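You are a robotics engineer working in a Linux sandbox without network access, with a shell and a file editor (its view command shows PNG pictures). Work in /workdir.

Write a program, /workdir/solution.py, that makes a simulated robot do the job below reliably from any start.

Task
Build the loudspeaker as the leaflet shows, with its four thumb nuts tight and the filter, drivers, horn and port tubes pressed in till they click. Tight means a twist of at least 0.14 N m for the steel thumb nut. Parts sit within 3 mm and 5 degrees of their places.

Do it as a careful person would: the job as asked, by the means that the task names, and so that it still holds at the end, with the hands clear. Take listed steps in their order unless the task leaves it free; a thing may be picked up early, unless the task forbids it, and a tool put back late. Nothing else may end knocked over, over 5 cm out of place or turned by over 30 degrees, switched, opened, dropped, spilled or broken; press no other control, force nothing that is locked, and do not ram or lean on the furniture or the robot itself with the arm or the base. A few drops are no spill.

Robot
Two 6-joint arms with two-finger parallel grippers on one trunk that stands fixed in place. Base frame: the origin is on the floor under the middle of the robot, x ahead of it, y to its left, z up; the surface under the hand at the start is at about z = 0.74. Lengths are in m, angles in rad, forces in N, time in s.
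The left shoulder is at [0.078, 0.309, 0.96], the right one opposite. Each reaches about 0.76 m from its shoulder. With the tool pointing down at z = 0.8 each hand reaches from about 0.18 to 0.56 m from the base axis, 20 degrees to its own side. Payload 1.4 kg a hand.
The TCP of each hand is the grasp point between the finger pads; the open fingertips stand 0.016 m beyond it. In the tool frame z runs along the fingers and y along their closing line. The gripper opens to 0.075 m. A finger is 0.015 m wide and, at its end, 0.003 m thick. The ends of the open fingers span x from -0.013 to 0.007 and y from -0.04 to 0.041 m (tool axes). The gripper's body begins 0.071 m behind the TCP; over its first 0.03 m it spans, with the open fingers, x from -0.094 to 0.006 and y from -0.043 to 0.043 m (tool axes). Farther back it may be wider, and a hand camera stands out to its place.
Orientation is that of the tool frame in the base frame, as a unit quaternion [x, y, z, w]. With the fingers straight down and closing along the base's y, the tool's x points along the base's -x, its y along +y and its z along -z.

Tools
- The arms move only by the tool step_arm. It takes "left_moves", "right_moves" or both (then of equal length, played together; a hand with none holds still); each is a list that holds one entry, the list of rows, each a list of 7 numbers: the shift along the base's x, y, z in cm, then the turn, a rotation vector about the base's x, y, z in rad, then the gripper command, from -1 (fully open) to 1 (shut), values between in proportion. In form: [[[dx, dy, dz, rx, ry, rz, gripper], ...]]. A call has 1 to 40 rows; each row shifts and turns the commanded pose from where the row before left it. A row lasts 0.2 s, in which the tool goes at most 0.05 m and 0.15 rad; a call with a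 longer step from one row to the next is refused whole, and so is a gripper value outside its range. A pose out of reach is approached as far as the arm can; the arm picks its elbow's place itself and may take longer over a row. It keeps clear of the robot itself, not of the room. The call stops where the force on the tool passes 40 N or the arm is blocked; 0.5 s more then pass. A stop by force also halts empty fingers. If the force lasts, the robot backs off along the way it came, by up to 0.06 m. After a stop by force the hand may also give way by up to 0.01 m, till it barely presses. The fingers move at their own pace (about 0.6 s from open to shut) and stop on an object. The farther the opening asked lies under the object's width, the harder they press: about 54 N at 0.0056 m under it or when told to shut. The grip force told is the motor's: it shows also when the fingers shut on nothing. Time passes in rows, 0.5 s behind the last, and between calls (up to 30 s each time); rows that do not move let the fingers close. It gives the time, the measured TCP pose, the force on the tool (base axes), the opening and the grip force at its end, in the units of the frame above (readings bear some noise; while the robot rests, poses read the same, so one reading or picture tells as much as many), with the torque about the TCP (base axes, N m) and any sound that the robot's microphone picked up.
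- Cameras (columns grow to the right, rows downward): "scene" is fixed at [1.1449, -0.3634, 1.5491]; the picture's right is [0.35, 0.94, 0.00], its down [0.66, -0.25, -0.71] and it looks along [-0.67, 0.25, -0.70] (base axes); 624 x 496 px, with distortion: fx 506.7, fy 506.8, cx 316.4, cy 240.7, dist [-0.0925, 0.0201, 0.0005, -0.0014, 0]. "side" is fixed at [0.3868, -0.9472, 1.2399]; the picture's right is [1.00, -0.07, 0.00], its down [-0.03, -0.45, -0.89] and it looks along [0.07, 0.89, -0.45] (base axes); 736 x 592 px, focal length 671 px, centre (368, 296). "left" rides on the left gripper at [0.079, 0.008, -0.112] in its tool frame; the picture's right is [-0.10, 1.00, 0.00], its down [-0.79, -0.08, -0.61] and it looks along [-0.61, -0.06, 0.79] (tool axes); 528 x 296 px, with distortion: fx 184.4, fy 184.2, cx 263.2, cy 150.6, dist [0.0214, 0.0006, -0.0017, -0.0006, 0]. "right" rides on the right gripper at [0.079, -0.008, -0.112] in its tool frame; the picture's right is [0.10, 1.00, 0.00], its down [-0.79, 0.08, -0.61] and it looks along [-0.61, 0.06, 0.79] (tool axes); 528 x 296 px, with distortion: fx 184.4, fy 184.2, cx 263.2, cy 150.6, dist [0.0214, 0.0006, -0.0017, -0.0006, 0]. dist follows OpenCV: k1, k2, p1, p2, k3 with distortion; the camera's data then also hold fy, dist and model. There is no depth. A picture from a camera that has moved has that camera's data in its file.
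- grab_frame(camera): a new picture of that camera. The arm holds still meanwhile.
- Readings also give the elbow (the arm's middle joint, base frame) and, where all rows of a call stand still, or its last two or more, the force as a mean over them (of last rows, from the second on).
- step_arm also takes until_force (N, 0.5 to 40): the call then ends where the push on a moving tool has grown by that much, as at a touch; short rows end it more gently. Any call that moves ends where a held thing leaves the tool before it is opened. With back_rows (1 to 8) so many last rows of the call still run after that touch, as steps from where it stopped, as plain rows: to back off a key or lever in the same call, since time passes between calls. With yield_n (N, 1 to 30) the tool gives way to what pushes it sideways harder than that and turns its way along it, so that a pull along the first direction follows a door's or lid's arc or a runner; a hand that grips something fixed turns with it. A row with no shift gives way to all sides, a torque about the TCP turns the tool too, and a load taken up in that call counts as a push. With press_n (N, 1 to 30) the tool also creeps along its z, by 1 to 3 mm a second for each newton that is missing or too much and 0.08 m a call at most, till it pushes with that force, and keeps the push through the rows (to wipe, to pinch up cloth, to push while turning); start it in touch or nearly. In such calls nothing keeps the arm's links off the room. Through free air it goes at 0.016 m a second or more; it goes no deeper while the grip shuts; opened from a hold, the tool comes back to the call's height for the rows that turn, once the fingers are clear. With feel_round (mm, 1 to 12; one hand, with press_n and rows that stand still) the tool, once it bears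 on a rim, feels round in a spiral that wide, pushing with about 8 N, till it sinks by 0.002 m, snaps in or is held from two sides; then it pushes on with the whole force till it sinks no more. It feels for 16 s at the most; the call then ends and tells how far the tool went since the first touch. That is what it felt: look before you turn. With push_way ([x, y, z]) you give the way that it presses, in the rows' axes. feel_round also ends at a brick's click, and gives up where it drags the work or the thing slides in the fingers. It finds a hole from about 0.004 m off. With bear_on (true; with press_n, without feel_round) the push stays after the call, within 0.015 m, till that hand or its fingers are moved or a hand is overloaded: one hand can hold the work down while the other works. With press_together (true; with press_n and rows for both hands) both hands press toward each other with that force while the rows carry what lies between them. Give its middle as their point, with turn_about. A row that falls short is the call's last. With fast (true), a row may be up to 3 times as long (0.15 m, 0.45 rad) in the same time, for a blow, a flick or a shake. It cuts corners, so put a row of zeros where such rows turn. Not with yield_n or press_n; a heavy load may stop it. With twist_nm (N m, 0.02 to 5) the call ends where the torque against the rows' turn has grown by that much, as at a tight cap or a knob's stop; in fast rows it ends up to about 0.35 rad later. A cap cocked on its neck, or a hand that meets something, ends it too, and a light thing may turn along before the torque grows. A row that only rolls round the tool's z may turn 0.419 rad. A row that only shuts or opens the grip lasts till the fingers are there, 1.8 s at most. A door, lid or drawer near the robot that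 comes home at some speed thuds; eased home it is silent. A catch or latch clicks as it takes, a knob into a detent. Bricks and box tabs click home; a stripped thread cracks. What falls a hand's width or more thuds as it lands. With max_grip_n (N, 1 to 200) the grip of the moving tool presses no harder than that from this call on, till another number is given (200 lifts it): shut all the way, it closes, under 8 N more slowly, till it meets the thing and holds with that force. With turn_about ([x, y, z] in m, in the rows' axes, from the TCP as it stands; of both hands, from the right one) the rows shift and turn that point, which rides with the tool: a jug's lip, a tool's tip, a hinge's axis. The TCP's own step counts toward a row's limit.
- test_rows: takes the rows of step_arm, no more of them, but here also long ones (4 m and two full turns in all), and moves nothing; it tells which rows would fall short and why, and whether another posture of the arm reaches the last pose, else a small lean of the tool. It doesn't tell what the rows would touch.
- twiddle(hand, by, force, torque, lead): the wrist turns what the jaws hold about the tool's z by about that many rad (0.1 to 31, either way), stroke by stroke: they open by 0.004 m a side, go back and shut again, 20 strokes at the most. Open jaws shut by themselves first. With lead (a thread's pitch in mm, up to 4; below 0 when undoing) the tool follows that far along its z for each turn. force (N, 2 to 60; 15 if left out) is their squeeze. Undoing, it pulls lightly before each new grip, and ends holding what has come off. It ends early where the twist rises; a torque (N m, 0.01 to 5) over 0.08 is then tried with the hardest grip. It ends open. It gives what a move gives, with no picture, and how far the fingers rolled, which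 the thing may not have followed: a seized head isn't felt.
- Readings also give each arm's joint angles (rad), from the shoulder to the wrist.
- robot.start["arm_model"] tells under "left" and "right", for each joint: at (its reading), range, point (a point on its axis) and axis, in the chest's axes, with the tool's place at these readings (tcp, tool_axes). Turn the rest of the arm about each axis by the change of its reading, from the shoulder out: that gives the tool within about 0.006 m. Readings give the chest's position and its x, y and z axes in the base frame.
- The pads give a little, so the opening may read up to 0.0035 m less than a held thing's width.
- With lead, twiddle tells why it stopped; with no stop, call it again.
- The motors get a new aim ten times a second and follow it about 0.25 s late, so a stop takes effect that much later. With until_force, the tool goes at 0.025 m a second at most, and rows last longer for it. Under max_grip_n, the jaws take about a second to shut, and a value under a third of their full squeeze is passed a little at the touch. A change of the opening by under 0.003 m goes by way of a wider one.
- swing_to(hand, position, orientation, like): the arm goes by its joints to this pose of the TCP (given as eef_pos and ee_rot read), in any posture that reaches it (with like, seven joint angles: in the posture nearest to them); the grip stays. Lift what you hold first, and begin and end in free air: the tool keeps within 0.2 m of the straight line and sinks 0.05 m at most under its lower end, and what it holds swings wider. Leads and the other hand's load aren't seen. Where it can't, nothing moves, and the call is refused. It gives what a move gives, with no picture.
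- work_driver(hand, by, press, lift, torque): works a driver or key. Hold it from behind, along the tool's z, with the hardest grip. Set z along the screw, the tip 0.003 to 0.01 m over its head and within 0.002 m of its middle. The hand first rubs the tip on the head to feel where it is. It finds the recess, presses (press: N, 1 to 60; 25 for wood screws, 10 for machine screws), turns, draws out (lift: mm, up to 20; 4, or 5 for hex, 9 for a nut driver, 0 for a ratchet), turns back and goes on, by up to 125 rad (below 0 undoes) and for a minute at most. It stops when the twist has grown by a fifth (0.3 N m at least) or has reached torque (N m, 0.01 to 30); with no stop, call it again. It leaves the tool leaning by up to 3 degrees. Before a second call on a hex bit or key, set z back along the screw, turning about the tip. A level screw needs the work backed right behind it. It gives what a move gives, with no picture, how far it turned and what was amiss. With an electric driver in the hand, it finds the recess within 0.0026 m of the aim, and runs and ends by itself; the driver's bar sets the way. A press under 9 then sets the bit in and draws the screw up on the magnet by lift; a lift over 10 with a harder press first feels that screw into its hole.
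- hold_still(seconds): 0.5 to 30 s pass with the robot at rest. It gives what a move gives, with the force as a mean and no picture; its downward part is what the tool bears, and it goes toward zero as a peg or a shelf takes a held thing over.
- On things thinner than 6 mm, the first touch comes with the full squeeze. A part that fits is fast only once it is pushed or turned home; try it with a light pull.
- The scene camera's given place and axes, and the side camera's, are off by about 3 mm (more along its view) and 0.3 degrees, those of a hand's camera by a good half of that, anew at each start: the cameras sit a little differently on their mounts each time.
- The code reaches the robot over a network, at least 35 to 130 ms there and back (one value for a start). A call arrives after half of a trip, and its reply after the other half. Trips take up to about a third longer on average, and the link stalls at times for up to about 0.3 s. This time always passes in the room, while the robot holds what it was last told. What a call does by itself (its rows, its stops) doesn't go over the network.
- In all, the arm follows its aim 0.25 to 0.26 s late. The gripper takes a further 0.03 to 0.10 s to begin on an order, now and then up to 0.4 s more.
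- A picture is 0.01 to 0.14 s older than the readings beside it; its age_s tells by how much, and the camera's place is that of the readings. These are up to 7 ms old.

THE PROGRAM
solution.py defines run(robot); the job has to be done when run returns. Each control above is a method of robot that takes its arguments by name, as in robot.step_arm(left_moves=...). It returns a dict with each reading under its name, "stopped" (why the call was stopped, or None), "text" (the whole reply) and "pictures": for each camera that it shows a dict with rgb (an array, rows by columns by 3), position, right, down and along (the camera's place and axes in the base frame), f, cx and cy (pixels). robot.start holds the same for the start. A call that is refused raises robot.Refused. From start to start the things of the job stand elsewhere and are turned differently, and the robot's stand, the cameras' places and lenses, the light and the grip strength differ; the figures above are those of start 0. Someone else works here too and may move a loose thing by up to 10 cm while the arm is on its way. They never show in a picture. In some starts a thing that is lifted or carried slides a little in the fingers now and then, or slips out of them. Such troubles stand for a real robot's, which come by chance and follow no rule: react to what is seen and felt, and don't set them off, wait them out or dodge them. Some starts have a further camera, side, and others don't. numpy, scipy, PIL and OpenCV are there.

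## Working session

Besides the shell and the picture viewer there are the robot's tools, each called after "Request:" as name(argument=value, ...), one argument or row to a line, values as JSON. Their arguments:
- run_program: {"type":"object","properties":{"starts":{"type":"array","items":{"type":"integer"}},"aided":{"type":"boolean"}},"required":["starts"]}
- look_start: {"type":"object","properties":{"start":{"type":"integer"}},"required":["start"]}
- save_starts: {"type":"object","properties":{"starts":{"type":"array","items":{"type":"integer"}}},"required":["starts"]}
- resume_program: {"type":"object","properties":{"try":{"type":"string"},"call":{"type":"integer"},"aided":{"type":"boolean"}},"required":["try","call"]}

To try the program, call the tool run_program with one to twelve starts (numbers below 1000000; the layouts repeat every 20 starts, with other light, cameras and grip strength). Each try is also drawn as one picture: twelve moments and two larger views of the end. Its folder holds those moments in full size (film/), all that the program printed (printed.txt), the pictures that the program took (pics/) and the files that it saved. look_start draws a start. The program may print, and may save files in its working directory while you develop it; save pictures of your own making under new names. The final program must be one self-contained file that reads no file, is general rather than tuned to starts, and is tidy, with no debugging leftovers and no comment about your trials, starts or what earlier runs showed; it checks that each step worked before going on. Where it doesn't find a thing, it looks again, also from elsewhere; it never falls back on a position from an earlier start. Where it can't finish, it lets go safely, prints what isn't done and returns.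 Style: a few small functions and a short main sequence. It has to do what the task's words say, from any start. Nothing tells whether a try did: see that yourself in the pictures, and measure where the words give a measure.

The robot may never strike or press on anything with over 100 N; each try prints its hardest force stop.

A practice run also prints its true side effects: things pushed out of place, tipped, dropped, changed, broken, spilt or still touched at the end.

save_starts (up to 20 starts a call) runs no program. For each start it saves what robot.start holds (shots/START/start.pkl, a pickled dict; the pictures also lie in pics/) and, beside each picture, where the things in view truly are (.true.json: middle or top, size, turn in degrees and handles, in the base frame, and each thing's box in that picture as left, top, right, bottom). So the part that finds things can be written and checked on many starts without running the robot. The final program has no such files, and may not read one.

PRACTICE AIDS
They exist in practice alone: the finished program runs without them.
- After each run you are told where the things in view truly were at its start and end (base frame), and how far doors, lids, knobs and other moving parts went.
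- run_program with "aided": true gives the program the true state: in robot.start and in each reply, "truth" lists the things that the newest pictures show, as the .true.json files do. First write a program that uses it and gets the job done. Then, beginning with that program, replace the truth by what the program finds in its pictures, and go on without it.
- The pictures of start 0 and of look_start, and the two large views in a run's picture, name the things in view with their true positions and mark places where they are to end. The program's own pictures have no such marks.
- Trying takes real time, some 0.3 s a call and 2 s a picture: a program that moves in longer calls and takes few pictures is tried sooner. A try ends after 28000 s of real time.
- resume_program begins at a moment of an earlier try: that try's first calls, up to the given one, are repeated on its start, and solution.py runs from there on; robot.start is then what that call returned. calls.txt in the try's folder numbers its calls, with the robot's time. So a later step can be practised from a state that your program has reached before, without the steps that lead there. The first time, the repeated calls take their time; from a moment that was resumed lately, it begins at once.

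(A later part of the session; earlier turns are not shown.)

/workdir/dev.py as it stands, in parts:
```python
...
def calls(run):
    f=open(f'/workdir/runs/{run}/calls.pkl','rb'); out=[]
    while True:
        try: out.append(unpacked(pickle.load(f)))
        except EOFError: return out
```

```bash
cd /workdir; cat src/f_plan.py src/h_steps.py
```

```text
# ---------------------------------------------------------------- choosing how to hold a part

@dataclass
class Kind:
    """How a kind of part is gripped and set in; lengths in mm."""
    width: float          # between the pads
    level: float          # of the fingertips above its foot
    folds: int            # how many turns about the upright look alike
    hover: float          # how high over its seat it is lined up
    entry: float          # how high over its seat it first meets something
    spare: float = 7      # between each pad and the part when the hand comes down
    yaws: tuple = (0,)    # the ways that the hand may lean
    across: float = 0     # where the pads' middle lies along the part's x
    shifts: tuple = (3,)  # how far the fingertips may stand back from its middle
    rolls: tuple = (0,)   # how far the hand may be rolled while it takes the part
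    drops: tuple = (0,)   # how high over its seat it may be let go where the hand can't get lower


KINDS = {'filter': Kind(35.5, 11, 2, 75, 5, 8),
         'brace': Kind(5.5, 54, 2, 74, 66, 11, (90,), rolls=(0, 5, 10, 14, 17, 20, 23, 26)),
         'pad': Kind(50.3, 9, 2, 75, 0, yaws=(90,), shifts=(3, 20, 30), drops=(0, 6, 12)),
         'baffle': Kind(60.5, -4, 1, 30, 17, 6.5, (90, -90), -34.7),
         'nut': Kind(21, 3.5, 24, 16, 8),
         'driver': Kind(53.5, 38.5, 24, 44, 36),
         'horn': Kind(49.5, 38.5, 4, 44, 36),
         'port': Kind(31.5, 38, 24, 44, 36)}
LEANS = (12, 18, 6, 23, 0, 27, 31, 34, 37, 40, 43)


def grip_on(kind, yaw, lean, shift, roll=0.0):
    """The tool's pose in the part's frame."""
    tip = flat(kind.across * MM, 0, kind.level * MM, yaw * DEG)
    return tip @ grip_pose((-shift * MM, 0, 0), 0, lean * DEG, roll * DEG)


def fitness(bench, arm, pose, opening, rise, without):
    """From 1 down to 0 or less: how well the arm can come straight down to a pose."""
    ease = arm.ease([pose, raised(pose, rise)]) / 0.05
    return ease if ease <= 0 else min(ease, bench.room(pose, opening, without) / 0.002, 1)


def best_stance(bench, arm, part, place, grip, rolls, spare, rise):
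    """The best of the ways to hold a part at that place with that grip: its worth, the part's turn and the hand's roll."""
    kind, best, ways = KINDS[part.name], (0, None, 0), []
    for angle in np.arange(kind.folds) * 2 * np.pi / kind.folds:
        askew = yaw_of(place) + angle + grip[0] * DEG - arm.bearing(place[:3, 3])
        if np.cos(askew) > -0.5:
            ways += [(0.9 + 0.1 * np.cos(askew) - 0.02 * roll, flat(0, 0, 0, angle), roll * np.sign(np.sin(askew))) for roll in rolls]
    for worth, spin, roll in sorted(ways, key=lambda way: -way[0]):
        if worth > best[0]:
            worth *= fitness(bench, arm, place @ spin @ grip_on(kind, *grip, roll), (kind.width + 2 * spare) * MM, rise, part)
            best = max(best, (worth, spin, roll), key=lambda way: way[0])
    return best


@dataclass
class Plan:
    """How one arm takes a part and sets it down."""
    worth: float
    arm: Arm = None
    facing: np.ndarray = None   # the turn that brings the part's frame round to the hand
    take: np.ndarray = None     # the tool's pose in that frame as the part is taken
    grip: np.ndarray = None     # and while it is carried
    spin: np.ndarray = None     # that frame in the frame of the goal


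def plan_move(bench, arms, part, source, goal, rise=0.01, drops=(0,), leans=LEANS):
    """How one of these arms can best take the part at the source and set it down at the goal."""
    kind, best = KINDS[part.name], Plan(0.02)
    grips = [(1 - 0.015 * i - 0.004 * shift - 0.015 * drop, (yaw, lean, shift), drop, arm)
             for i, lean in enumerate(LEANS) if lean in leans for yaw in kind.yaws for shift in kind.shifts for drop in drops for arm in arms]
    for worth, grip, drop, arm in sorted(grips, key=lambda g: -g[0]):
        if worth <= best.worth:
            break
        there, spin, _ = best_stance(bench, arm, part, raised(goal, drop * MM), grip, (0,), 2.5, rise - drop * MM)
        if worth * there > best.worth:
            here, facing, roll = best_stance(bench, arm, part, source, grip, kind.rolls, kind.spare, 0.01)
            if worth * there * here > best.worth:
                best = Plan(worth * there * here, arm, facing, grip_on(kind, *grip, roll), grip_on(kind, *grip), raised(spin, drop * MM))
    return best


def plan_route(bench, part, goal):
    """The next move toward the goal, and the place where the part is to be gripped anew, if it has to."""
    kind, arms, leans = KINDS[part.name], bench.arms, LEANS
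    if part.name == 'nut':
        arms = [bench.nearest_arm(goal)]
        leans = plan_strokes(bench, arms[0], part, goal)[:1]

    def last_move(source):
        return plan_move(bench, arms, part, source, goal, min(kind.hover, kind.entry + 20) * MM, kind.drops, leans)

    plan = last_move(part.pose)
    best = plan.worth, plan, None
    for spot in bench.resting_places(part)[:2]:
        if best[0] < 0.5 and part.name not in ('baffle', 'brace') and size(spot[:2, 3] - part.pose[:2, 3]) > 0.02:
            plan = plan_move(bench, bench.arms, part, part.pose, spot)
            best = max(best, (0.8 * min(plan.worth, last_move(spot).worth), plan, spot), key=lambda way: way[0])
    if best[1].arm is None:
        raise Trouble(f'neither arm can bring the {part.name} to its place')
    return best[1:]


def plan_strokes(bench, arm, nut, seat):
    """The lean, and the angles through which the hand can best turn a nut clockwise on its stud."""
    kind, ways = KINDS['nut'], []
    angles = arm.bearing(seat[:3, 3]) - yaw_of(seat) + np.arange(90, -91, -10) * DEG
    for lean in LEANS[:9]:
        grip, run = grip_on(kind, 0, lean, kind.shifts[0]), []
        for angle in angles:
            good = fitness(bench, arm, seat @ flat(0, 0, 0, angle) @ grip, (kind.width + 12) * MM, 0.008, nut) > 0.7
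            run = run + [angle] if good else []
            if len(run) > 3:
                ways.append((len(run) - 0.2 * abs(lean - 12), lean, run))
    if not ways:
        raise Trouble('there is no room to turn the nut')
    return max(ways, key=lambda way: way[0])[1:]
# ---------------------------------------------------------------- handling the parts

PITCH, THREAD = 0.001, 0.0055   # of the studs, and how high a nut sits on one before it is turned


def offset(arm, seat):
    """Where the foot of the held part is in the frame of its seat."""
    return (inverse(seat) @ arm.pose @ arm.hold)[:3, 3]


def lift(arm, height, step=0.012):
    pose = arm.pose_at(arm.aim)
    arm.follow([raised(pose, up) for up in [*np.arange(step, height, step), height]])


def check_grip(arm):
    if abs(arm.width - KINDS[arm.held.name].width * MM) > 0.003:
        raise Trouble(f'the {arm.held.name} is not in the fingers')


def take(bench, part, plan):
    """Picks the part up, and finds how it sits in the fingers."""
    arm, kind = plan.arm, KINDS[part.name]
    bench.use(arm)
    part.pose = part.pose @ plan.facing
    arm.opening = (kind.width + 2 * kind.spare) * MM
    arm.travel(raised(part.pose @ plan.take, 0.035))
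    bench.belief.loosen(part, LOOSE * (1, 1, 0.1, 0.03, 0.03, 1))
    bench.look(arm)
    arm.move(part.pose @ plan.take)
    bench.look(arm)
    arm.settle(part.pose @ plan.take)
    ideal = inverse(plan.grip)
    slip = twist_to(inverse(plan.take), inverse(arm.pose) @ part.pose) * (1, 0, 1, 0, 1, 0)
    arm.grip(0, 10 if part.name == 'brace' else 200)
    arm.held, arm.hold, arm.grasped = part, nudged(ideal, slip), nudged(ideal, slip)
    bench.things.remove(part)
    check_grip(arm)
    lift(arm, 0.045 if part.name == 'brace' else 0.025, 0.005)
    if part.name == 'brace':
        arm.grip(0)
    check_grip(arm)


def line_up(bench, arm, seat, heights):
    """Brings the held part over the seat, which is asked anew after each look, and down to these heights."""
    for height in heights:
        tool = raised(seat(), height) @ inverse(arm.hold)
        arm.travel(tool) if height == heights[0] else arm.move(tool)
        check_grip(arm)
        view = bench.look(arm)
        if (arm.pose @ arm.hold)[2, 3] > 0.79:
            bench.look_at_held(arm, view)
    arm.settle(raised(seat(), heights[-1]) @ inverse(arm.hold), 0.0012)


def circle(arm, seat, radius, heights, forces, count=8):
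    """Leads the held part once round its seat while it pushes down."""
    angles = np.arange(1, count + 1) * 2 * np.pi / count
    poses = [seat @ flat(radius * np.cos(a), radius * np.sin(a), z, radius * np.sin(2 * a + radius / MM)) @ inverse(arm.hold)
             for a, z in zip(angles, np.linspace(*heights, count))]
    arm.push(poses, np.linspace(*forces, count), arm.hold[:3, 3])
    check_grip(arm)


def feed(arm, seat, low):
    """Lowers the held part to this height over its seat. Where it is caught, it circles ever wider."""
    radius, height = 0, offset(arm, seat)[2]
    while height > low and not arm.clicked:
        if radius > 0.015:
            return False
        if radius:
            circle(arm, seat, radius, (height, height), (1.5, 1.5))
        else:
            circle(arm, seat, 0.0005, (height - 0.002, max(height - 0.007, low - 0.002)), (0.5, 0.5), 4)
        before, height = height, offset(arm, seat)[2]
        radius = 0 if before - height > 0.002 else max(radius * 1.35, 0.002)
    return True


def press(arm, seat):
    """Presses the held part ever harder till it clicks."""
    last = 1.5
    for force in (4, 8, 12, 16, 21, 27):
        if not arm.clicked:
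            circle(arm, seat, 0.0007, (0, 0), (last, force), 4)
            last = force
    circle(arm, seat, 0, (0, 0), (last, 0), 3)


def let_go(bench, arm, height=0.045):
    """Opens the fingers a little and draws the hand up; the part is where it was held."""
    part = arm.held
    part.pose = arm.pose @ arm.hold
    arm.grip(arm.width + 0.007)
    arm.held = None
    bench.put(part, LOOSE)
    lift(arm, height)


def set_down(bench, arm, spot):
    """Stands the held part on a flat place."""
    part = arm.held
    line_up(bench, arm, lambda: spot, (0.025,))
    arm.move(raised(spot, -0.001) @ inverse(arm.hold), 0.006, free=False)
    let_go(bench, arm, 0.03)
    part.pose = flat(*part.pose[:2, 3], spot[2, 3], yaw_of(part.pose))
    bench.put(part, LOOSE * (1, 1, 0.3, 0.03, 0.03, 1))
    bench.look(arm)


def square_up(bench, arm):
    """Stands the held brace on a flat place, so that it sits square and deep in the fingers."""
    spot = bench.resting_places(arm.held)[-1] @ flat(0, 0, 0, -np.pi / 2)
    arm.travel(raised(spot, 0.02) @ inverse(arm.hold))
    bench.look(arm)
    arm.grip(0, 12)
    arm.move(raised(spot, 0.009) @ inverse(arm.hold), 0.004)
    for _ in range(3):
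        height = offset(arm, spot)[2]
        circle(arm, spot, 0.001, (height - 0.001, height - 0.004), (1, 1.5), 5)
    standing = flat(*(arm.pose @ arm.hold)[:2, 3], spot[2, 3], yaw_of(arm.pose @ arm.hold))
    arm.grip(0.009)
    arm.move(raised(standing, -0.003) @ inverse(arm.hold), 0.003)
    arm.grip(0)
    slip = twist_to(arm.hold, inverse(arm.pose) @ standing) * (1, 0, 1, 0, 1, 0)
    arm.hold = arm.grasped = nudged(arm.hold, slip)
    check_grip(arm)


def centred(arm, stud):
    """The stud's place, corrected by the fingers that are closed on its nut."""
    across = arm.pose[:3, 1] * (1, 1, 0)
    return frame(across * 0.7 * (across @ (apply(arm.pose, TIP) - stud[:3, 3]))) @ stud


def screw_down(bench, arm, stud):
    """Turns the held nut down its stud, stroke by stroke, till the pads slip on it at their full squeeze."""
    kind = KINDS['nut']
    lean, (first, *_, last) = plan_strokes(bench, arm, arm.held, stud)
    angles = np.linspace(first, last, int((first - last) / 0.13) + 2)
    grip, twists = grip_on(kind, 0, lean, kind.shifts[0]), []

    def stroke():
        height = max(THREAD - len(twists) * 0.002, 0.001)
        return [stud @ flat(0, 0, height, angle) @ grip for angle in angles]

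    while True:
        turns = len(twists) * (first - last) / (2 * np.pi)
        arm.push(stroke() + stroke()[-1:], 1 if turns < 1.5 else 0, TIP)
        twists.append(arm.moment[2])
        if len(twists) > 4 and min(twists[-2:]) - np.median(twists[:-2]) > 0.14:
            return
        if turns > 11:
            raise Trouble('the nut does not get tight')
        stud = centred(arm, stud)
        arm.grip(0.037)
        arm.follow(stroke()[::-1])
        arm.settle(stroke()[0], 0.0025, 1)
        arm.grip(0)
        arm.hold = inverse(arm.pose) @ stud @ flat(0, 0, max(THREAD - turns * PITCH, 0), first)
        check_grip(arm)
        stud = centred(arm, stud)


def set_in(bench, plan, seat):
    """Sets the held part into its seat in the cabinet."""
    arm, cabinet = plan.arm, bench.named('cabinet')[0]
    part, spin = arm.held, plan.spin
    kind = KINDS[part.name]
    if part.name == 'nut':
        spin = flat(0, 0, 0, plan_strokes(bench, arm, part, cabinet.pose @ seat)[1][0])
    arm.clicked = False
    line_up(bench, arm, lambda: cabinet.pose @ seat @ spin, (kind.hover * MM - spin[2, 3], (kind.entry + 4) * MM))
    goal = cabinet.pose @ seat @ spin
    if part.name == 'pad':
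        arm.move(goal @ inverse(arm.hold), 0.004, free=False)
    elif part.name == 'brace':
        feed(arm, goal, 0.045)
        arm.grip(0, 6)
        feed(arm, goal, 0.002)
    elif part.name == 'nut':
        feed(arm, goal, 0.0065)
        screw_down(bench, arm, cabinet.pose @ seat)
    else:
        feed(arm, goal, 0.003)
        if part.name != 'baffle':
            press(arm, goal)
    let_go(bench, arm, max(0.84 - (arm.pose @ arm.hold)[2, 3] - kind.level * MM, 0.035))
    bench.belief.loosen(cabinet, spread(1, 0.1, 0.02, 0.3))
    part.pose = flat(*part.pose[:2, 3], (cabinet.pose @ seat)[2, 3], yaw_of(part.pose))
    if part.name == 'pad':
        bench.put(part, spread(3, 0.3, 0.1, 3))
    bench.look(arm)
    bench.things.remove(part)
    cabinet.shape.fitted.append((part.shape, inverse(cabinet.pose) @ part.pose if part.name == 'pad' else seat))


def fit_part(bench, name, seat):
    cabinet = bench.named('cabinet')[0]
    part = min(bench.named(name), key=lambda thing: size(thing.pose[:2, 3] - (0.3, (cabinet.pose @ seat)[1, 3])))
    for _ in range(3):
        plan, spot = plan_route(bench, part, cabinet.pose @ seat)
        take(bench, part, plan)
        if name == 'brace':
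            square_up(bench, plan.arm)
        if spot is None:
            return set_in(bench, plan, seat)
        set_down(bench, plan.arm, spot @ plan.spin)


LEAFLET = [('filter', flat(0, 0, 0.012)),
           *[('brace', flat(0, y, 0.012, np.pi / 2)) for y in (0.032, -0.032)],
           *[('pad', flat(0, y, 0.012)) for y in (0.106, -0.106)],
           ('baffle', flat(0, 0, 0.078)),
           *[('nut', flat(x, y, 0.087)) for x, y in ((-0.046, -0.181), (0.046, 0.181), (-0.046, 0.181), (0.046, -0.181))],
           *[('driver', flat(0.016, y, 0.051)) for y in (-0.125, -0.063, 0.063, 0.125)],
           ('horn', flat(0.016, 0, 0.051)),
           *[('port', flat(-0.036, y, 0.051)) for y in (-0.094, 0.094)]]
```

```bash
cd /workdir; cat dev.py tracing.py events.py ov.py
```

```text
"""development harness: loads src/*.py into one namespace, logs calls, checkpoints"""
import glob,os,pickle,sys,time,json,traceback
os.environ.setdefault('OMP_NUM_THREADS','1'); os.environ.setdefault('OPENBLAS_NUM_THREADS','1')
for _f in sorted(glob.glob('/workdir/src/*.py')): exec(compile(open(_f).read(),_f,'exec'))
cv2.setNumThreads(1)
np.set_printoptions(precision=1,suppress=True,linewidth=200)
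from PIL import Image
KIND={'plywood speaker cabinet':'cabinet','plywood brace':'brace','felt pad':'pad','speaker baffle':'baffle','filter module':'filter','steel thumb nut':'nut','cone driver':'driver','treble horn':'horn'}
LOG=[None]
def log(*a):
    if LOG[0] is None: LOG[0]=open('log.txt','a')
    print(*a,file=LOG[0],flush=True)
def packed(r):
    r=dict(r); r['pictures']={c:dict(p,rgb=cv2.imencode('.jpg',p['rgb'],[cv2.IMWRITE_JPEG_QUALITY,98,cv2.IMWRITE_JPEG_SAMPLING_FACTOR,cv2.IMWRITE_JPEG_SAMPLING_FACTOR_444])[1]) for c,p in (r.get('pictures') or {}).items()}; return r
def unpacked(c):
    for p in (c[2].get('pictures') or {}).values():
        if p['rgb'].ndim<3: p['rgb']=cv2.imdecode(p['rgb'],1)
    return c
class Spy:
    def __init__(s,robot,n=0):
        s.r=robot; s.start=robot.start; s.Refused=robot.Refused; s.n=n; s.truth=robot.start.get('truth'); s.f=open('calls.pkl','wb'); s.last=robot.start
        pickle.dump(('start',{},robot.start),s.f)
    def __getstate__(s): return {}
    def __getattr__(s,name):
        if name.startswith('_'): raise AttributeError(name)
        def call(**k):
            try: r=getattr(s.r,name)(**k)
            except s.Refused as e: log('REFUSED',name,e); raise
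            s.n+=1; pickle.dump((name,k,packed(r)),s.f); s.f.flush()
            if r.get('truth'): s.truth=r['truth']
            if 'clock' in r:
                s.last=r
                extra=[l for l in r['text'].split('\n') if l.split(':')[0] not in r or not any(l.startswith(p) for p in ('left','right','clock','chest'))]
                extra=[l for l in extra if l.strip() and not l.startswith('truth')]
                opt={a:b for a,b in k.items() if 'moves' not in a}
                if extra or r['stopped'] or 'out of reach' in r['text']: log(f'  #{s.n} t={r["clock"]} {name} {opt} stopped={r["stopped"]} |',' | '.join(extra)[:600])
            return r
        return call
def truth_things(T):
    out=[Thing(KIND[t['name']],flat(*t['centre'][:2],t['foot_top_z'][0],(t['yaw']+90)*DEG)) for t in T if t['name'] in KIND]
    g=lambda n:[t for t in out if t.name==n]
    h=g('horn')[0].pose; f=g('filter')[0].pose
    out+=[Thing('left tray',h@flat(-.1,0,-.008)),Thing('right tray',f@flat(.02,.059,-.008))]+[Thing('port',h@flat(0,y,0)) for y in (.07,-.07)]
    return out
def from_truth(b,T):
    for t in truth_things(T): b.put(t,spread(2 if 'tray' in t.name else .6,.2,.05,.5))
def overlay(view,k=3):
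    im=cv2.resize(view.image.clip(0,255).astype(np.uint8),None,fx=k,fy=k,interpolation=cv2.INTER_CUBIC)
    for name,good in (('marks',(0,255,0)),('held_marks',(0,255,255))):
        m=getattr(view,name,None)
        if m is None: continue
        for p,t in zip(m.pixels,m.trust): cv2.circle(im,tuple(int(v) for v in ((p+.5)*k-.5)*16),14,good if t>.5 else (255,0,0),-1,cv2.LINE_AA,4)
    return im[::-1,::-1]
def show(spy,view,name=''):
    os.makedirs('ov',exist_ok=True); Image.fromarray(overlay(view,2)).save(f'ov/{spy.n:04d}{name}.jpg',quality=90)
def checkpoint(spy,state,name):
    pickle.dump((spy.n,state),open(f'ck_{name}.pkl','wb')); log(f'== checkpoint {name} at call {spy.n} t={spy.last.get("clock")}')
def restore(robot,path):
    n,b=pickle.load(open(path,'rb')); spy=Spy(robot,n); b.left.robot=b.right.robot=spy; return spy,b
def mm(t): t=np.asarray(t); return np.r_[t[:3]*1000,t[3:]/DEG]
def calls(run):
    f=open(f'/workdir/runs/{run}/calls.pkl','rb'); out=[]
    while True:
        try: out.append(unpacked(pickle.load(f)))
        except EOFError: return out
"""wraps the program's functions so that they log against the truth"""
import dev
from dev import *
import functools
B=[None]
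def f1(v): return '['+' '.join('%.1f'%x for x in v)+']'
def true_of(part,pose=None):
    """nearest true thing of that kind: pose, tilt"""
    spy=B[0].robot; pose=part.pose if pose is None else pose
    c=[(flat(*t['centre'][:2],t['foot_top_z'][0],(t['yaw']+90)*DEG),t['tilt']) for t in spy.truth or [] if KIND.get(t['name'])==part.name]
    return min(c,key=lambda p:size(p[0][:3,3]-pose[:3,3])) if c else (None,0)
def vs(part,seat,pose=None):
    """true offset of the part from its seat, in the cabinet"""
    p,tilt=true_of(part,pose); c=true_of(B[0].named('cabinet')[0])[0]
    if p is None or c is None: return 'T?'
    e=inverse(seat)@inverse(c)@p; per=360/KINDS[part.name].folds
    return 'T'+f1([*e[:3,3]*1e3,(yaw_of(e)/DEG+per/2)%per-per/2,tilt])
def wrap(owner,name,after,before=None):
    fn=getattr(owner,name)
    @functools.wraps(fn)
    def w(*a,**k):
        s=before(*a,**k) if before else None
        r=fn(*a,**k)
        try: after(r,s,*a,**k)
        except Exception: log('TRACE',traceback.format_exc())
        return r
    setattr(owner,name,w)
SEAT=[np.eye(4)]
def st(a): return 'w%.1f F%s Mz%.2f'%(a.width*1e3,f1(a.force),a.moment[2])
def n(): return '#%d'%B[0].robot.n
def a_look(v,s,b,a,*r):
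    pickle.dump(dict(n=b.robot.n,side=a.side,cam=v.pose,tool=a.pose,mount=a.camera,width=a.width,held=a.held and a.held.name,hold=a.hold,things=[(t.name,t.pose) for t in b.things],seat=SEAT[0]),open('looks.pkl','ab'))
    if v.match:
        log(' ',n(),'look',a.side[0],'%.2f/%d'%v.marks.match(),f1(mm(v.marks.moved[:6])),' '.join('%s %.2f/%d'%(t.name[:3],*m) for t,m in v.match.items() if m[1]>15 and (m[0]<.45 or t is getattr(b,'focus',None))))
    show(b.robot,v)
wrap(Bench,'look',a_look)
def a_held(m,s,b,a,v): log(' ',n(),'held %.2f/%d'%v.held_marks.match(),f1(mm(twist_to(s,a.hold))),'vs grasp',f1(mm(twist_to(a.grasped,a.hold))[[0,2,4]])); show(b.robot,v)
wrap(Bench,'look_at_held',a_held,lambda b,a,v:a.hold)
def b_take(b,p,plan): b.focus=p; log(n(),'t=%d TAKE'%b.robot.last['clock'],p.name,plan.arm.side,'worth %.2f lean %d'%(plan.worth,round(np.degrees(np.arccos(min(1,-plan.grip[2,2]))))),f1(p.pose[:3,3]*1e3))
def a_take(r,s,b,p,plan): log(' ',n(),'taken',f1(mm(twist_to(inverse(plan.grip),plan.arm.hold))[[0,2,4]]),st(plan.arm),'tilt',true_of(p,plan.arm.pose@plan.arm.hold)[1])
wrap(dev,'take',a_take,b_take)
def a_line(r,s,b,a,seat,h): log(' ',n(),'lined',f1(offset(a,seat())*1e3),'cab',f1((inverse(SEAT[0])@inverse(b.named('cabinet')[0].pose)@a.pose@a.hold)[:3,3]*1e3),vs(a.held,SEAT[0],a.pose@a.hold))
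wrap(dev,'line_up',a_line)
def a_circle(r,s,a,seat,rad,h,f,c=8): log('   ',n(),'r%.1f f%.1f'%(rad*1e3,f[1]),f1((inverse(SEAT[0])@inverse(B[0].named('cabinet')[0].pose)@a.pose@a.hold)[:3,3]*1e3),vs(a.held,SEAT[0],a.pose@a.hold),st(a))
wrap(dev,'circle',a_circle)
def a_sq(r,s,b,a): log(' ',n(),'squared',f1(mm(twist_to(s,a.hold))),st(a),'true-est',f1(mm(twist_to(a.pose@a.hold,true_of(a.held,a.pose@a.hold)[0]))[:3]),true_of(a.held,a.pose@a.hold)[1])
wrap(dev,'square_up',a_sq,lambda b,a:a.hold)
def b_in(b,plan,seat): SEAT[0]=seat; return plan.arm.held
def a_in(r,p,b,plan,seat):
    e=inverse(seat)@inverse(b.named('cabinet')[0].pose)@p.pose
    log(n(),'t=%d DONE'%b.robot.last['clock'],p.name,'seen',f1(e[:3,3]*1e3),vs(p,seat),'clicked' if plan.arm.clicked else '')
wrap(dev,'set_in',a_in,b_in)
def a_push(r,s,a,poses,f,point,**k):
    if point is TIP:
        p=true_of(a.held,a.pose@a.hold)[0]; log('   ',n(),'stroke',f1(mm(twist_to(poses[-1],a.pose))),'stud',f1((inverse(SEAT[0])@inverse(B[0].named('cabinet')[0].pose)@poses[-1])[:3,:3]@TIP*0+(inverse(SEAT[0])@inverse(B[0].named('cabinet')[0].pose)@poses[-1]@np.r_[TIP,1])[:3]*1e3+(inverse(SEAT[0])@inverse(B[0].named('cabinet')[0].pose)@poses[-1])[:3,0]*[-3,-3,0]),st(a),'true z %.0f yaw %.0f'%(p[2,3]*1e3,yaw_of(p)/DEG) if p is not None else '')
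wrap(Arm,'push',a_push)
def survey(b,a):
    k=1 if a.side=='left' else -1; b.use(a)
    for p,y,l in (((.42,.2*k,.93),-k*25,10),((.45,.33*k,.9),k*10,15),((.42,.1*k,.9),-k*60,10)):
        a.travel(grip_pose(p,y*DEG,l*DEG)); v=a.snap(); a.find_fingers(v); b.look(a,v)
def begin(robot):
    spy=Spy(robot); b=B[0]=Bench(spy); from_truth(b,robot.start['truth']); b.named('cabinet')[0].shape=cabinet_shape(); b.stand=raised(b.named('baffle')[0].pose,-.016)
    for a in b.arms: survey(b,a)
    return spy,b
def resume(robot,run,name):
    spy,b=restore(robot,f'/workdir/runs/{run}/ck_{name}.pkl'); b.robot=spy; B[0]=b; return spy,b
"""things that moved while no hand was near them; stops; sounds"""
import sys,glob
from dev import *
for d in sorted(glob.glob(f'runs/{sys.argv[1]}_start*')):
    C=calls(d.split('/')[1]); last=None; pos={}; out=[]; g=0
    for i,(n,k,r) in enumerate(C):
        for h in('left','right'):
            if h+'_eef_pos' in r: pos[h]=np.array(r[h+'_eef_pos']); g=max(g,r[h+'_grip_force'])
        if r.get('stopped'): out.append(f"#{i} STOP {r['stopped'][:70]}")
        if r.get('heard') and r['heard'] not in('snap','click'): out.append(f"#{i} heard {r['heard']}")
        T=r.get('truth')
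        if T and last:
            for t in T:
                same=[o for o in last[0] if o['name']==t['name']]
                if len(same)<sum(o['name']==t['name'] for o in T): continue
                o=min(same,key=lambda o:size(np.subtract(o['centre'],t['centre']))); dd=size(np.subtract(o['centre'],t['centre']))
                near=min(min(size(pos[h]-t['centre']),size(last[1][h]-o['centre'])) for h in pos)
                if dd>.004 and (near>.06 or 'cabinet' in t['name']): out.append(f"#{i} {t['name'][-10:]} {o['centre']}->{t['centre']} yaw {o['yaw']}->{t['yaw']}")
        if T: last=(T,dict(pos))
    print(d[5:],'grip',g,*out[:int(sys.argv[2]) if len(sys.argv)>2 else 6],sep='\n   ' if out else ' ')
import sys,glob
from lib_dev import *
run=sys.argv[1]; fs=[sorted(glob.glob(f'runs/{run}/ov/{int(n):04d}*'))[0] for n in sys.argv[2:]]
ims=[lab(np.array(Image.open(f)),f.split('/')[-1]) for f in fs]
g=grid(ims,2 if len(ims)<=6 else 3)
k=min(1,1600/g.shape[1]); save('a',cv2.resize(g,None,fx=k,fy=k,interpolation=cv2.INTER_AREA))
```

```bash
cd /workdir; ls runs/016_start20 | head -30; grep -n "FAIL" runs/016_start*/log.txt | head -60
```

```text
calls.pkl
calls.txt
ck_0.pkl
ck_1.pkl
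ck_10.pkl
ck_11.pkl
ck_12.pkl
ck_13.pkl
ck_14.pkl
ck_15.pkl
ck_16.pkl
ck_2.pkl
ck_3.pkl
ck_4.pkl
ck_5.pkl
ck_6.pkl
ck_7.pkl
ck_8.pkl
ck_9.pkl
film
film.png
log.txt
looks.pkl
ov
pics
printed.txt
solution.py
runs/016_start20/log.txt:51:FAIL 2 y", line 204, in fit_part
runs/016_start20/log.txt:162:FAIL 6    arm.grip(0.037)
runs/016_start20/log.txt:183:FAIL 7 ], **options)
runs/016_start20/log.txt:220:FAIL 8 ^^^^^^^^^^^^
runs/016_start20/log.txt:244:FAIL 9 .py", line 204, in fit_part
runs/016_start20/log.txt:260:FAIL 10    ~~~~~~~~~~~~^^^^^^^^^^^^^^^
runs/016_start20/log.txt:268:FAIL 10    ~~~~~~~~~~~~^^^^^^^^^^^^^^^
runs/016_start20/log.txt:277:FAIL 11    ~~~~~~~~~~~~^^^^^^^^^^^^^^^
runs/016_start20/log.txt:285:FAIL 11    ~~~~~~~~~~~~^^^^^^^^^^^^^^^
runs/016_start20/log.txt:294:FAIL 12    ~~~~~~~~~~~~^^^^^^^^^^^^^^^
runs/016_start20/log.txt:302:FAIL 12    ~~~~~~~~~~~~^^^^^^^^^^^^^^^
runs/016_start20/log.txt:311:FAIL 13    ~~~~~~~~~~~~^^^^^^^^^^^^^^^
runs/016_start20/log.txt:319:FAIL 13    ~~~~~~~~~~~~^^^^^^^^^^^^^^^
runs/016_start20/log.txt:328:FAIL 14      ~~~~~~~~~~~~^^^^^^^^^^^^^^^
runs/016_start20/log.txt:336:FAIL 14      ~~~~~~~~~~~~^^^^^^^^^^^^^^^
runs/016_start20/log.txt:345:FAIL 15      ~~~~~~~~~~~~^^^^^^^^^^^^^^^
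runs/016_start20/log.txt:353:FAIL 15      ~~~~~~~~~~~~^^^^^^^^^^^^^^^
runs/016_start20/log.txt:362:FAIL 16      ~~~~~~~~~~~~^^^^^^^^^^^^^^^
runs/016_start20/log.txt:370:FAIL 16      ~~~~~~~~~~~~^^^^^^^^^^^^^^^
runs/016_start22/log.txt:158:FAIL 6 c/d_arm.py", line 227, in push
runs/016_start22/log.txt:175:FAIL 7 ], **options)
runs/016_start22/log.txt:214:FAIL 8 ^^^^^^^^^^^^
runs/016_start22/log.txt:245:FAIL 9 :], *across, *down))
runs/016_start22/log.txt:259:FAIL 10    ~~~~~~~~~~~~^^^^^^^^^^^^^^^
runs/016_start22/log.txt:267:FAIL 10    ~~~~~~~~~~~~^^^^^^^^^^^^^^^
runs/016_start22/log.txt:276:FAIL 11    ~~~~~~~~~~~~^^^^^^^^^^^^^^^
runs/016_start22/log.txt:284:FAIL 11    ~~~~~~~~~~~~^^^^^^^^^^^^^^^
runs/016_start22/log.txt:293:FAIL 12    ~~~~~~~~~~~~^^^^^^^^^^^^^^^
runs/016_start22/log.txt:301:FAIL 12    ~~~~~~~~~~~~^^^^^^^^^^^^^^^
runs/016_start22/log.txt:310:FAIL 13    ~~~~~~~~~~~~^^^^^^^^^^^^^^^
runs/016_start22/log.txt:318:FAIL 13    ~~~~~~~~~~~~^^^^^^^^^^^^^^^
runs/016_start22/log.txt:327:FAIL 14      ~~~~~~~~~~~~^^^^^^^^^^^^^^^
runs/016_start22/log.txt:335:FAIL 14      ~~~~~~~~~~~~^^^^^^^^^^^^^^^
runs/016_start22/log.txt:344:FAIL 15      ~~~~~~~~~~~~^^^^^^^^^^^^^^^
runs/016_start22/log.txt:352:FAIL 15      ~~~~~~~~~~~~^^^^^^^^^^^^^^^
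runs/016_start22/log.txt:361:FAIL 16      ~~~~~~~~~~~~^^^^^^^^^^^^^^^
runs/016_start22/log.txt:369:FAIL 16      ~~~~~~~~~~~~^^^^^^^^^^^^^^^
runs/016_start24/log.txt:155:FAIL 6    arm.grip(0.037)
runs/016_start24/log.txt:174:FAIL 7 ], **options)
runs/016_start24/log.txt:224:FAIL 8 kdir/src/h_steps.py", line 184, in set_in
runs/016_start24/log.txt:260:FAIL 9 ^^^^^^^^^^^^
runs/016_start24/log.txt:275:FAIL 10    ~~~~~~~~~~~~^^^^^^^^^^^^^^^
runs/016_start24/log.txt:283:FAIL 10    ~~~~~~~~~~~~^^^^^^^^^^^^^^^
runs/016_start24/log.txt:292:FAIL 11    ~~~~~~~~~~~~^^^^^^^^^^^^^^^
runs/016_start24/log.txt:300:FAIL 11    ~~~~~~~~~~~~^^^^^^^^^^^^^^^
runs/016_start24/log.txt:309:FAIL 12    ~~~~~~~~~~~~^^^^^^^^^^^^^^^
runs/016_start24/log.txt:317:FAIL 12    ~~~~~~~~~~~~^^^^^^^^^^^^^^^
runs/016_start24/log.txt:326:FAIL 13    ~~~~~~~~~~~~^^^^^^^^^^^^^^^
runs/016_start24/log.txt:334:FAIL 13    ~~~~~~~~~~~~^^^^^^^^^^^^^^^
runs/016_start24/log.txt:343:FAIL 14      ~~~~~~~~~~~~^^^^^^^^^^^^^^^
runs/016_start24/log.txt:351:FAIL 14      ~~~~~~~~~~~~^^^^^^^^^^^^^^^
runs/016_start24/log.txt:360:FAIL 15      ~~~~~~~~~~~~^^^^^^^^^^^^^^^
runs/016_start24/log.txt:368:FAIL 15      ~~~~~~~~~~~~^^^^^^^^^^^^^^^
runs/016_start24/log.txt:377:FAIL 16      ~~~~~~~~~~~~^^^^^^^^^^^^^^^
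runs/016_start24/log.txt:385:FAIL 16      ~~~~~~~~~~~~^^^^^^^^^^^^^^^
runs/016_start26/log.txt:90:FAIL 3 ], **options)
runs/016_start26/log.txt:97:FAIL 3       ~~~~~~~~~~~~^^^^^^^^^^^^^^^
runs/016_start28/log.txt:150:FAIL 6 c/d_arm.py", line 227, in push
runs/016_start28/log.txt:168:FAIL 7 r/src/d_arm.py", line 182, in follow
runs/016_start28/log.txt:211:FAIL 8 ^^^^^^^^^^^^
```

```bash
cd /workdir; cat > t.py <<'E'
from dev import *
import re
for s in (20,22,24,26,28,29,30,37,39):
    C=calls(f'016_start{s}')
    for i,(n,k,r) in enumerate(C):
        if 'out of reach' in r.get('text','') or r.get('stopped'):
            l=[x for x in r['text'].split('\n') if 'reach' in x]
            side='left' if 'left_moves' in k else 'right'
            print(s,i,n,len(k.get(side+'_moves',[[]])[0]),side,str(r['stopped'])[:60],'|',' '.join(l)[:330],np.round(r[side+'_joint angles'],2).tolist())
            break
E
python t.py; sed -n 140,165p runs/016_start20/log.txt
```

```text
20 248 step_arm 1 right None | right hand out of reach, approached as far as the arm can: row 1 (row 1: the arm can't take that pose from this posture; short by 0.0 m and 0.052 rad) [0.08, 0.76, 0.0, 1.29, 1.11, 1.76, 1.47]
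22 249 step_arm 27 right stopped in row 20 (right hand): the held thing left the tool |  [0.11, 0.66, 0.0, 1.45, 0.82, 1.74, 0.54]
24 249 step_arm 1 right None | right hand out of reach, approached as far as the arm can: row 1 (row 1: the arm can't take that pose from this posture; short by 0.0 m and 0.052 rad) [0.08, 0.93, 0.0, 0.99, 1.26, 1.75, 1.46]
26 132 step_arm 8 right stopped in row 8 (right hand): the force on the tool passed  |  [0.49, 1.17, 0.0, 0.52, 1.0, 1.05, -0.95]
28 243 step_arm 27 right stopped in row 24 (right hand): the held thing left the tool |  [0.06, 0.7, 0.0, 1.37, 0.92, 1.78, 1.06]
29 251 step_arm 27 right stopped in row 25 (right hand): the held thing left the tool |  [0.08, 0.72, 0.0, 1.34, 0.95, 1.86, 1.09]
37 248 step_arm 27 right stopped in row 21 (right hand): the held thing left the tool |  [0.1, 0.72, 0.0, 1.34, 0.87, 1.74, 0.62]
39 21 step_arm 6 right stopped in row 6 (right hand): the held thing left the tool; |  [-0.39, 0.81, 0.0, 1.42, 0.53, 1.41, -0.31]
  #193 look r 0.82/294 [-0.8 -3.3 0.3 -0.2 0.0 -0.7] 
  #193 held 0.69/25 [-0.1 0.1 0.0 0.0 -0.1 -0.0] vs grasp [-0.1 0.0 -0.1]
  #195 look r 0.83/289 [0.0 -0.7 0.8 -0.1 -0.1 -0.2] 
  #195 held 0.70/25 [0.0 -0.0 0.1 0.0 0.1 -0.0] vs grasp [-0.0 0.1 0.0]
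  #195 lined [-0.9 0.6 12.1] cab [-0.4 -1.0 12.1] T[0.7 -2.6 12.0 -5.0 0.0]
    #196 r0.5 f0.5 [-0.9 1.1 6.7] T[-0.4 -0.7 6.0 -4.0 0.0] w20.8 F[0.2 -0.8 0.5] Mz0.03
    #197 r0.5 f0.5 [-1.4 1.2 6.5] T[-0.4 -0.7 6.0 -4.0 0.0] w20.8 F[-4.7 -0.1 0.5] Mz0.05
    #198 r2.0 f1.5 [-1.1 1.3 6.2] T[-0.4 -0.7 6.0 -4.0 0.0] w20.8 F[4.9 -0.5 1.2] Mz0.05
    #199 stroke [-1.3 2.6 0.6 0.4 0.8 0.5] stud [-0.0 0.1 9.0] w20.8 F[-3.4 -0.9 0.2] Mz0.01 true z 832 yaw -83
    #203 stroke [-0.6 3.3 -0.1 1.1 0.4 0.2] stud [-0.8 -0.1 7.0] w20.6 F[-11.1 -0.3 0.5] Mz0.07 true z 832 yaw 97
    #207 stroke [-0.5 4.8 0.0 1.3 0.8 0.7] stud [-0.9 -0.1 5.0] w20.7 F[-4.8 1.2 0.5] Mz0.03 true z 831 yaw -82
    #211 stroke [-0.5 4.9 0.3 1.2 0.4 0.7] stud [-0.9 -0.1 4.5] w20.8 F[-3.9 1.7 0.0] Mz0.03 true z 831 yaw 99
    #215 stroke [-0.4 5.2 -0.7 1.4 0.6 0.5] stud [-1.0 -0.1 4.5] w21.0 F[-0.4 1.9 -0.2] Mz-0.02 true z 830 yaw -80
    #219 stroke [-0.5 4.1 -0.3 1.3 0.7 0.4] stud [-0.9 -0.1 4.5] w20.6 F[-4.7 1.6 0.1] Mz0.02 true z 830 yaw 101
    #223 stroke [-0.6 5.2 0.2 1.3 0.3 0.4] stud [-0.9 -0.1 4.5] w20.8 F[-3.1 0.6 0.7] Mz0.03 true z 829 yaw -78
    #227 stroke [-0.6 4.4 -0.3 1.5 0.8 0.2] stud [-0.9 -0.1 4.5] w20.9 F[-4.1 1.0 -0.7] Mz0.05 true z 829 yaw 103
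    #231 stroke [-0.2 4.2 0.2 1.2 0.1 0.3] stud [-0.8 -0.1 4.5] w20.5 F[7.4 1.5 2.0] Mz0.03 true z 828 yaw -76
    #235 stroke [-0.6 4.6 -0.9 1.3 0.3 0.3] stud [-0.6 -0.1 4.5] w20.6 F[2.2 2.0 0.7] Mz0.03 true z 828 yaw 106
    #239 stroke [-0.7 4.8 -0.5 1.6 0.8 0.2] stud [-0.8 -0.1 4.5] w20.7 F[-3.1 1.5 1.0] Mz0.01 true z 827 yaw -72
    #243 stroke [-0.5 4.7 -0.4 1.5 0.8 0.3] stud [-0.9 -0.1 4.5] w20.5 F[-6.3 0.0 0.3] Mz0.05 true z 827 yaw 109
    #247 stroke [-0.8 2.8 -0.3 0.4 0.8 2.6] stud [-0.9 -0.1 4.5] w20.9 F[-7.4 -0.6 -0.9] Mz0.38 true z 827 yaw 46
  #248 t=510.2 step_arm {'max_grip_n': 200} stopped=None | 
FAIL 6    arm.grip(0.037)
    ~~~~~~~~^^^^^^^
  File "/workdir/src/d_arm.py", line 231, in grip
    self.play([self.aim], free=False, max_grip_n=squeeze)
```

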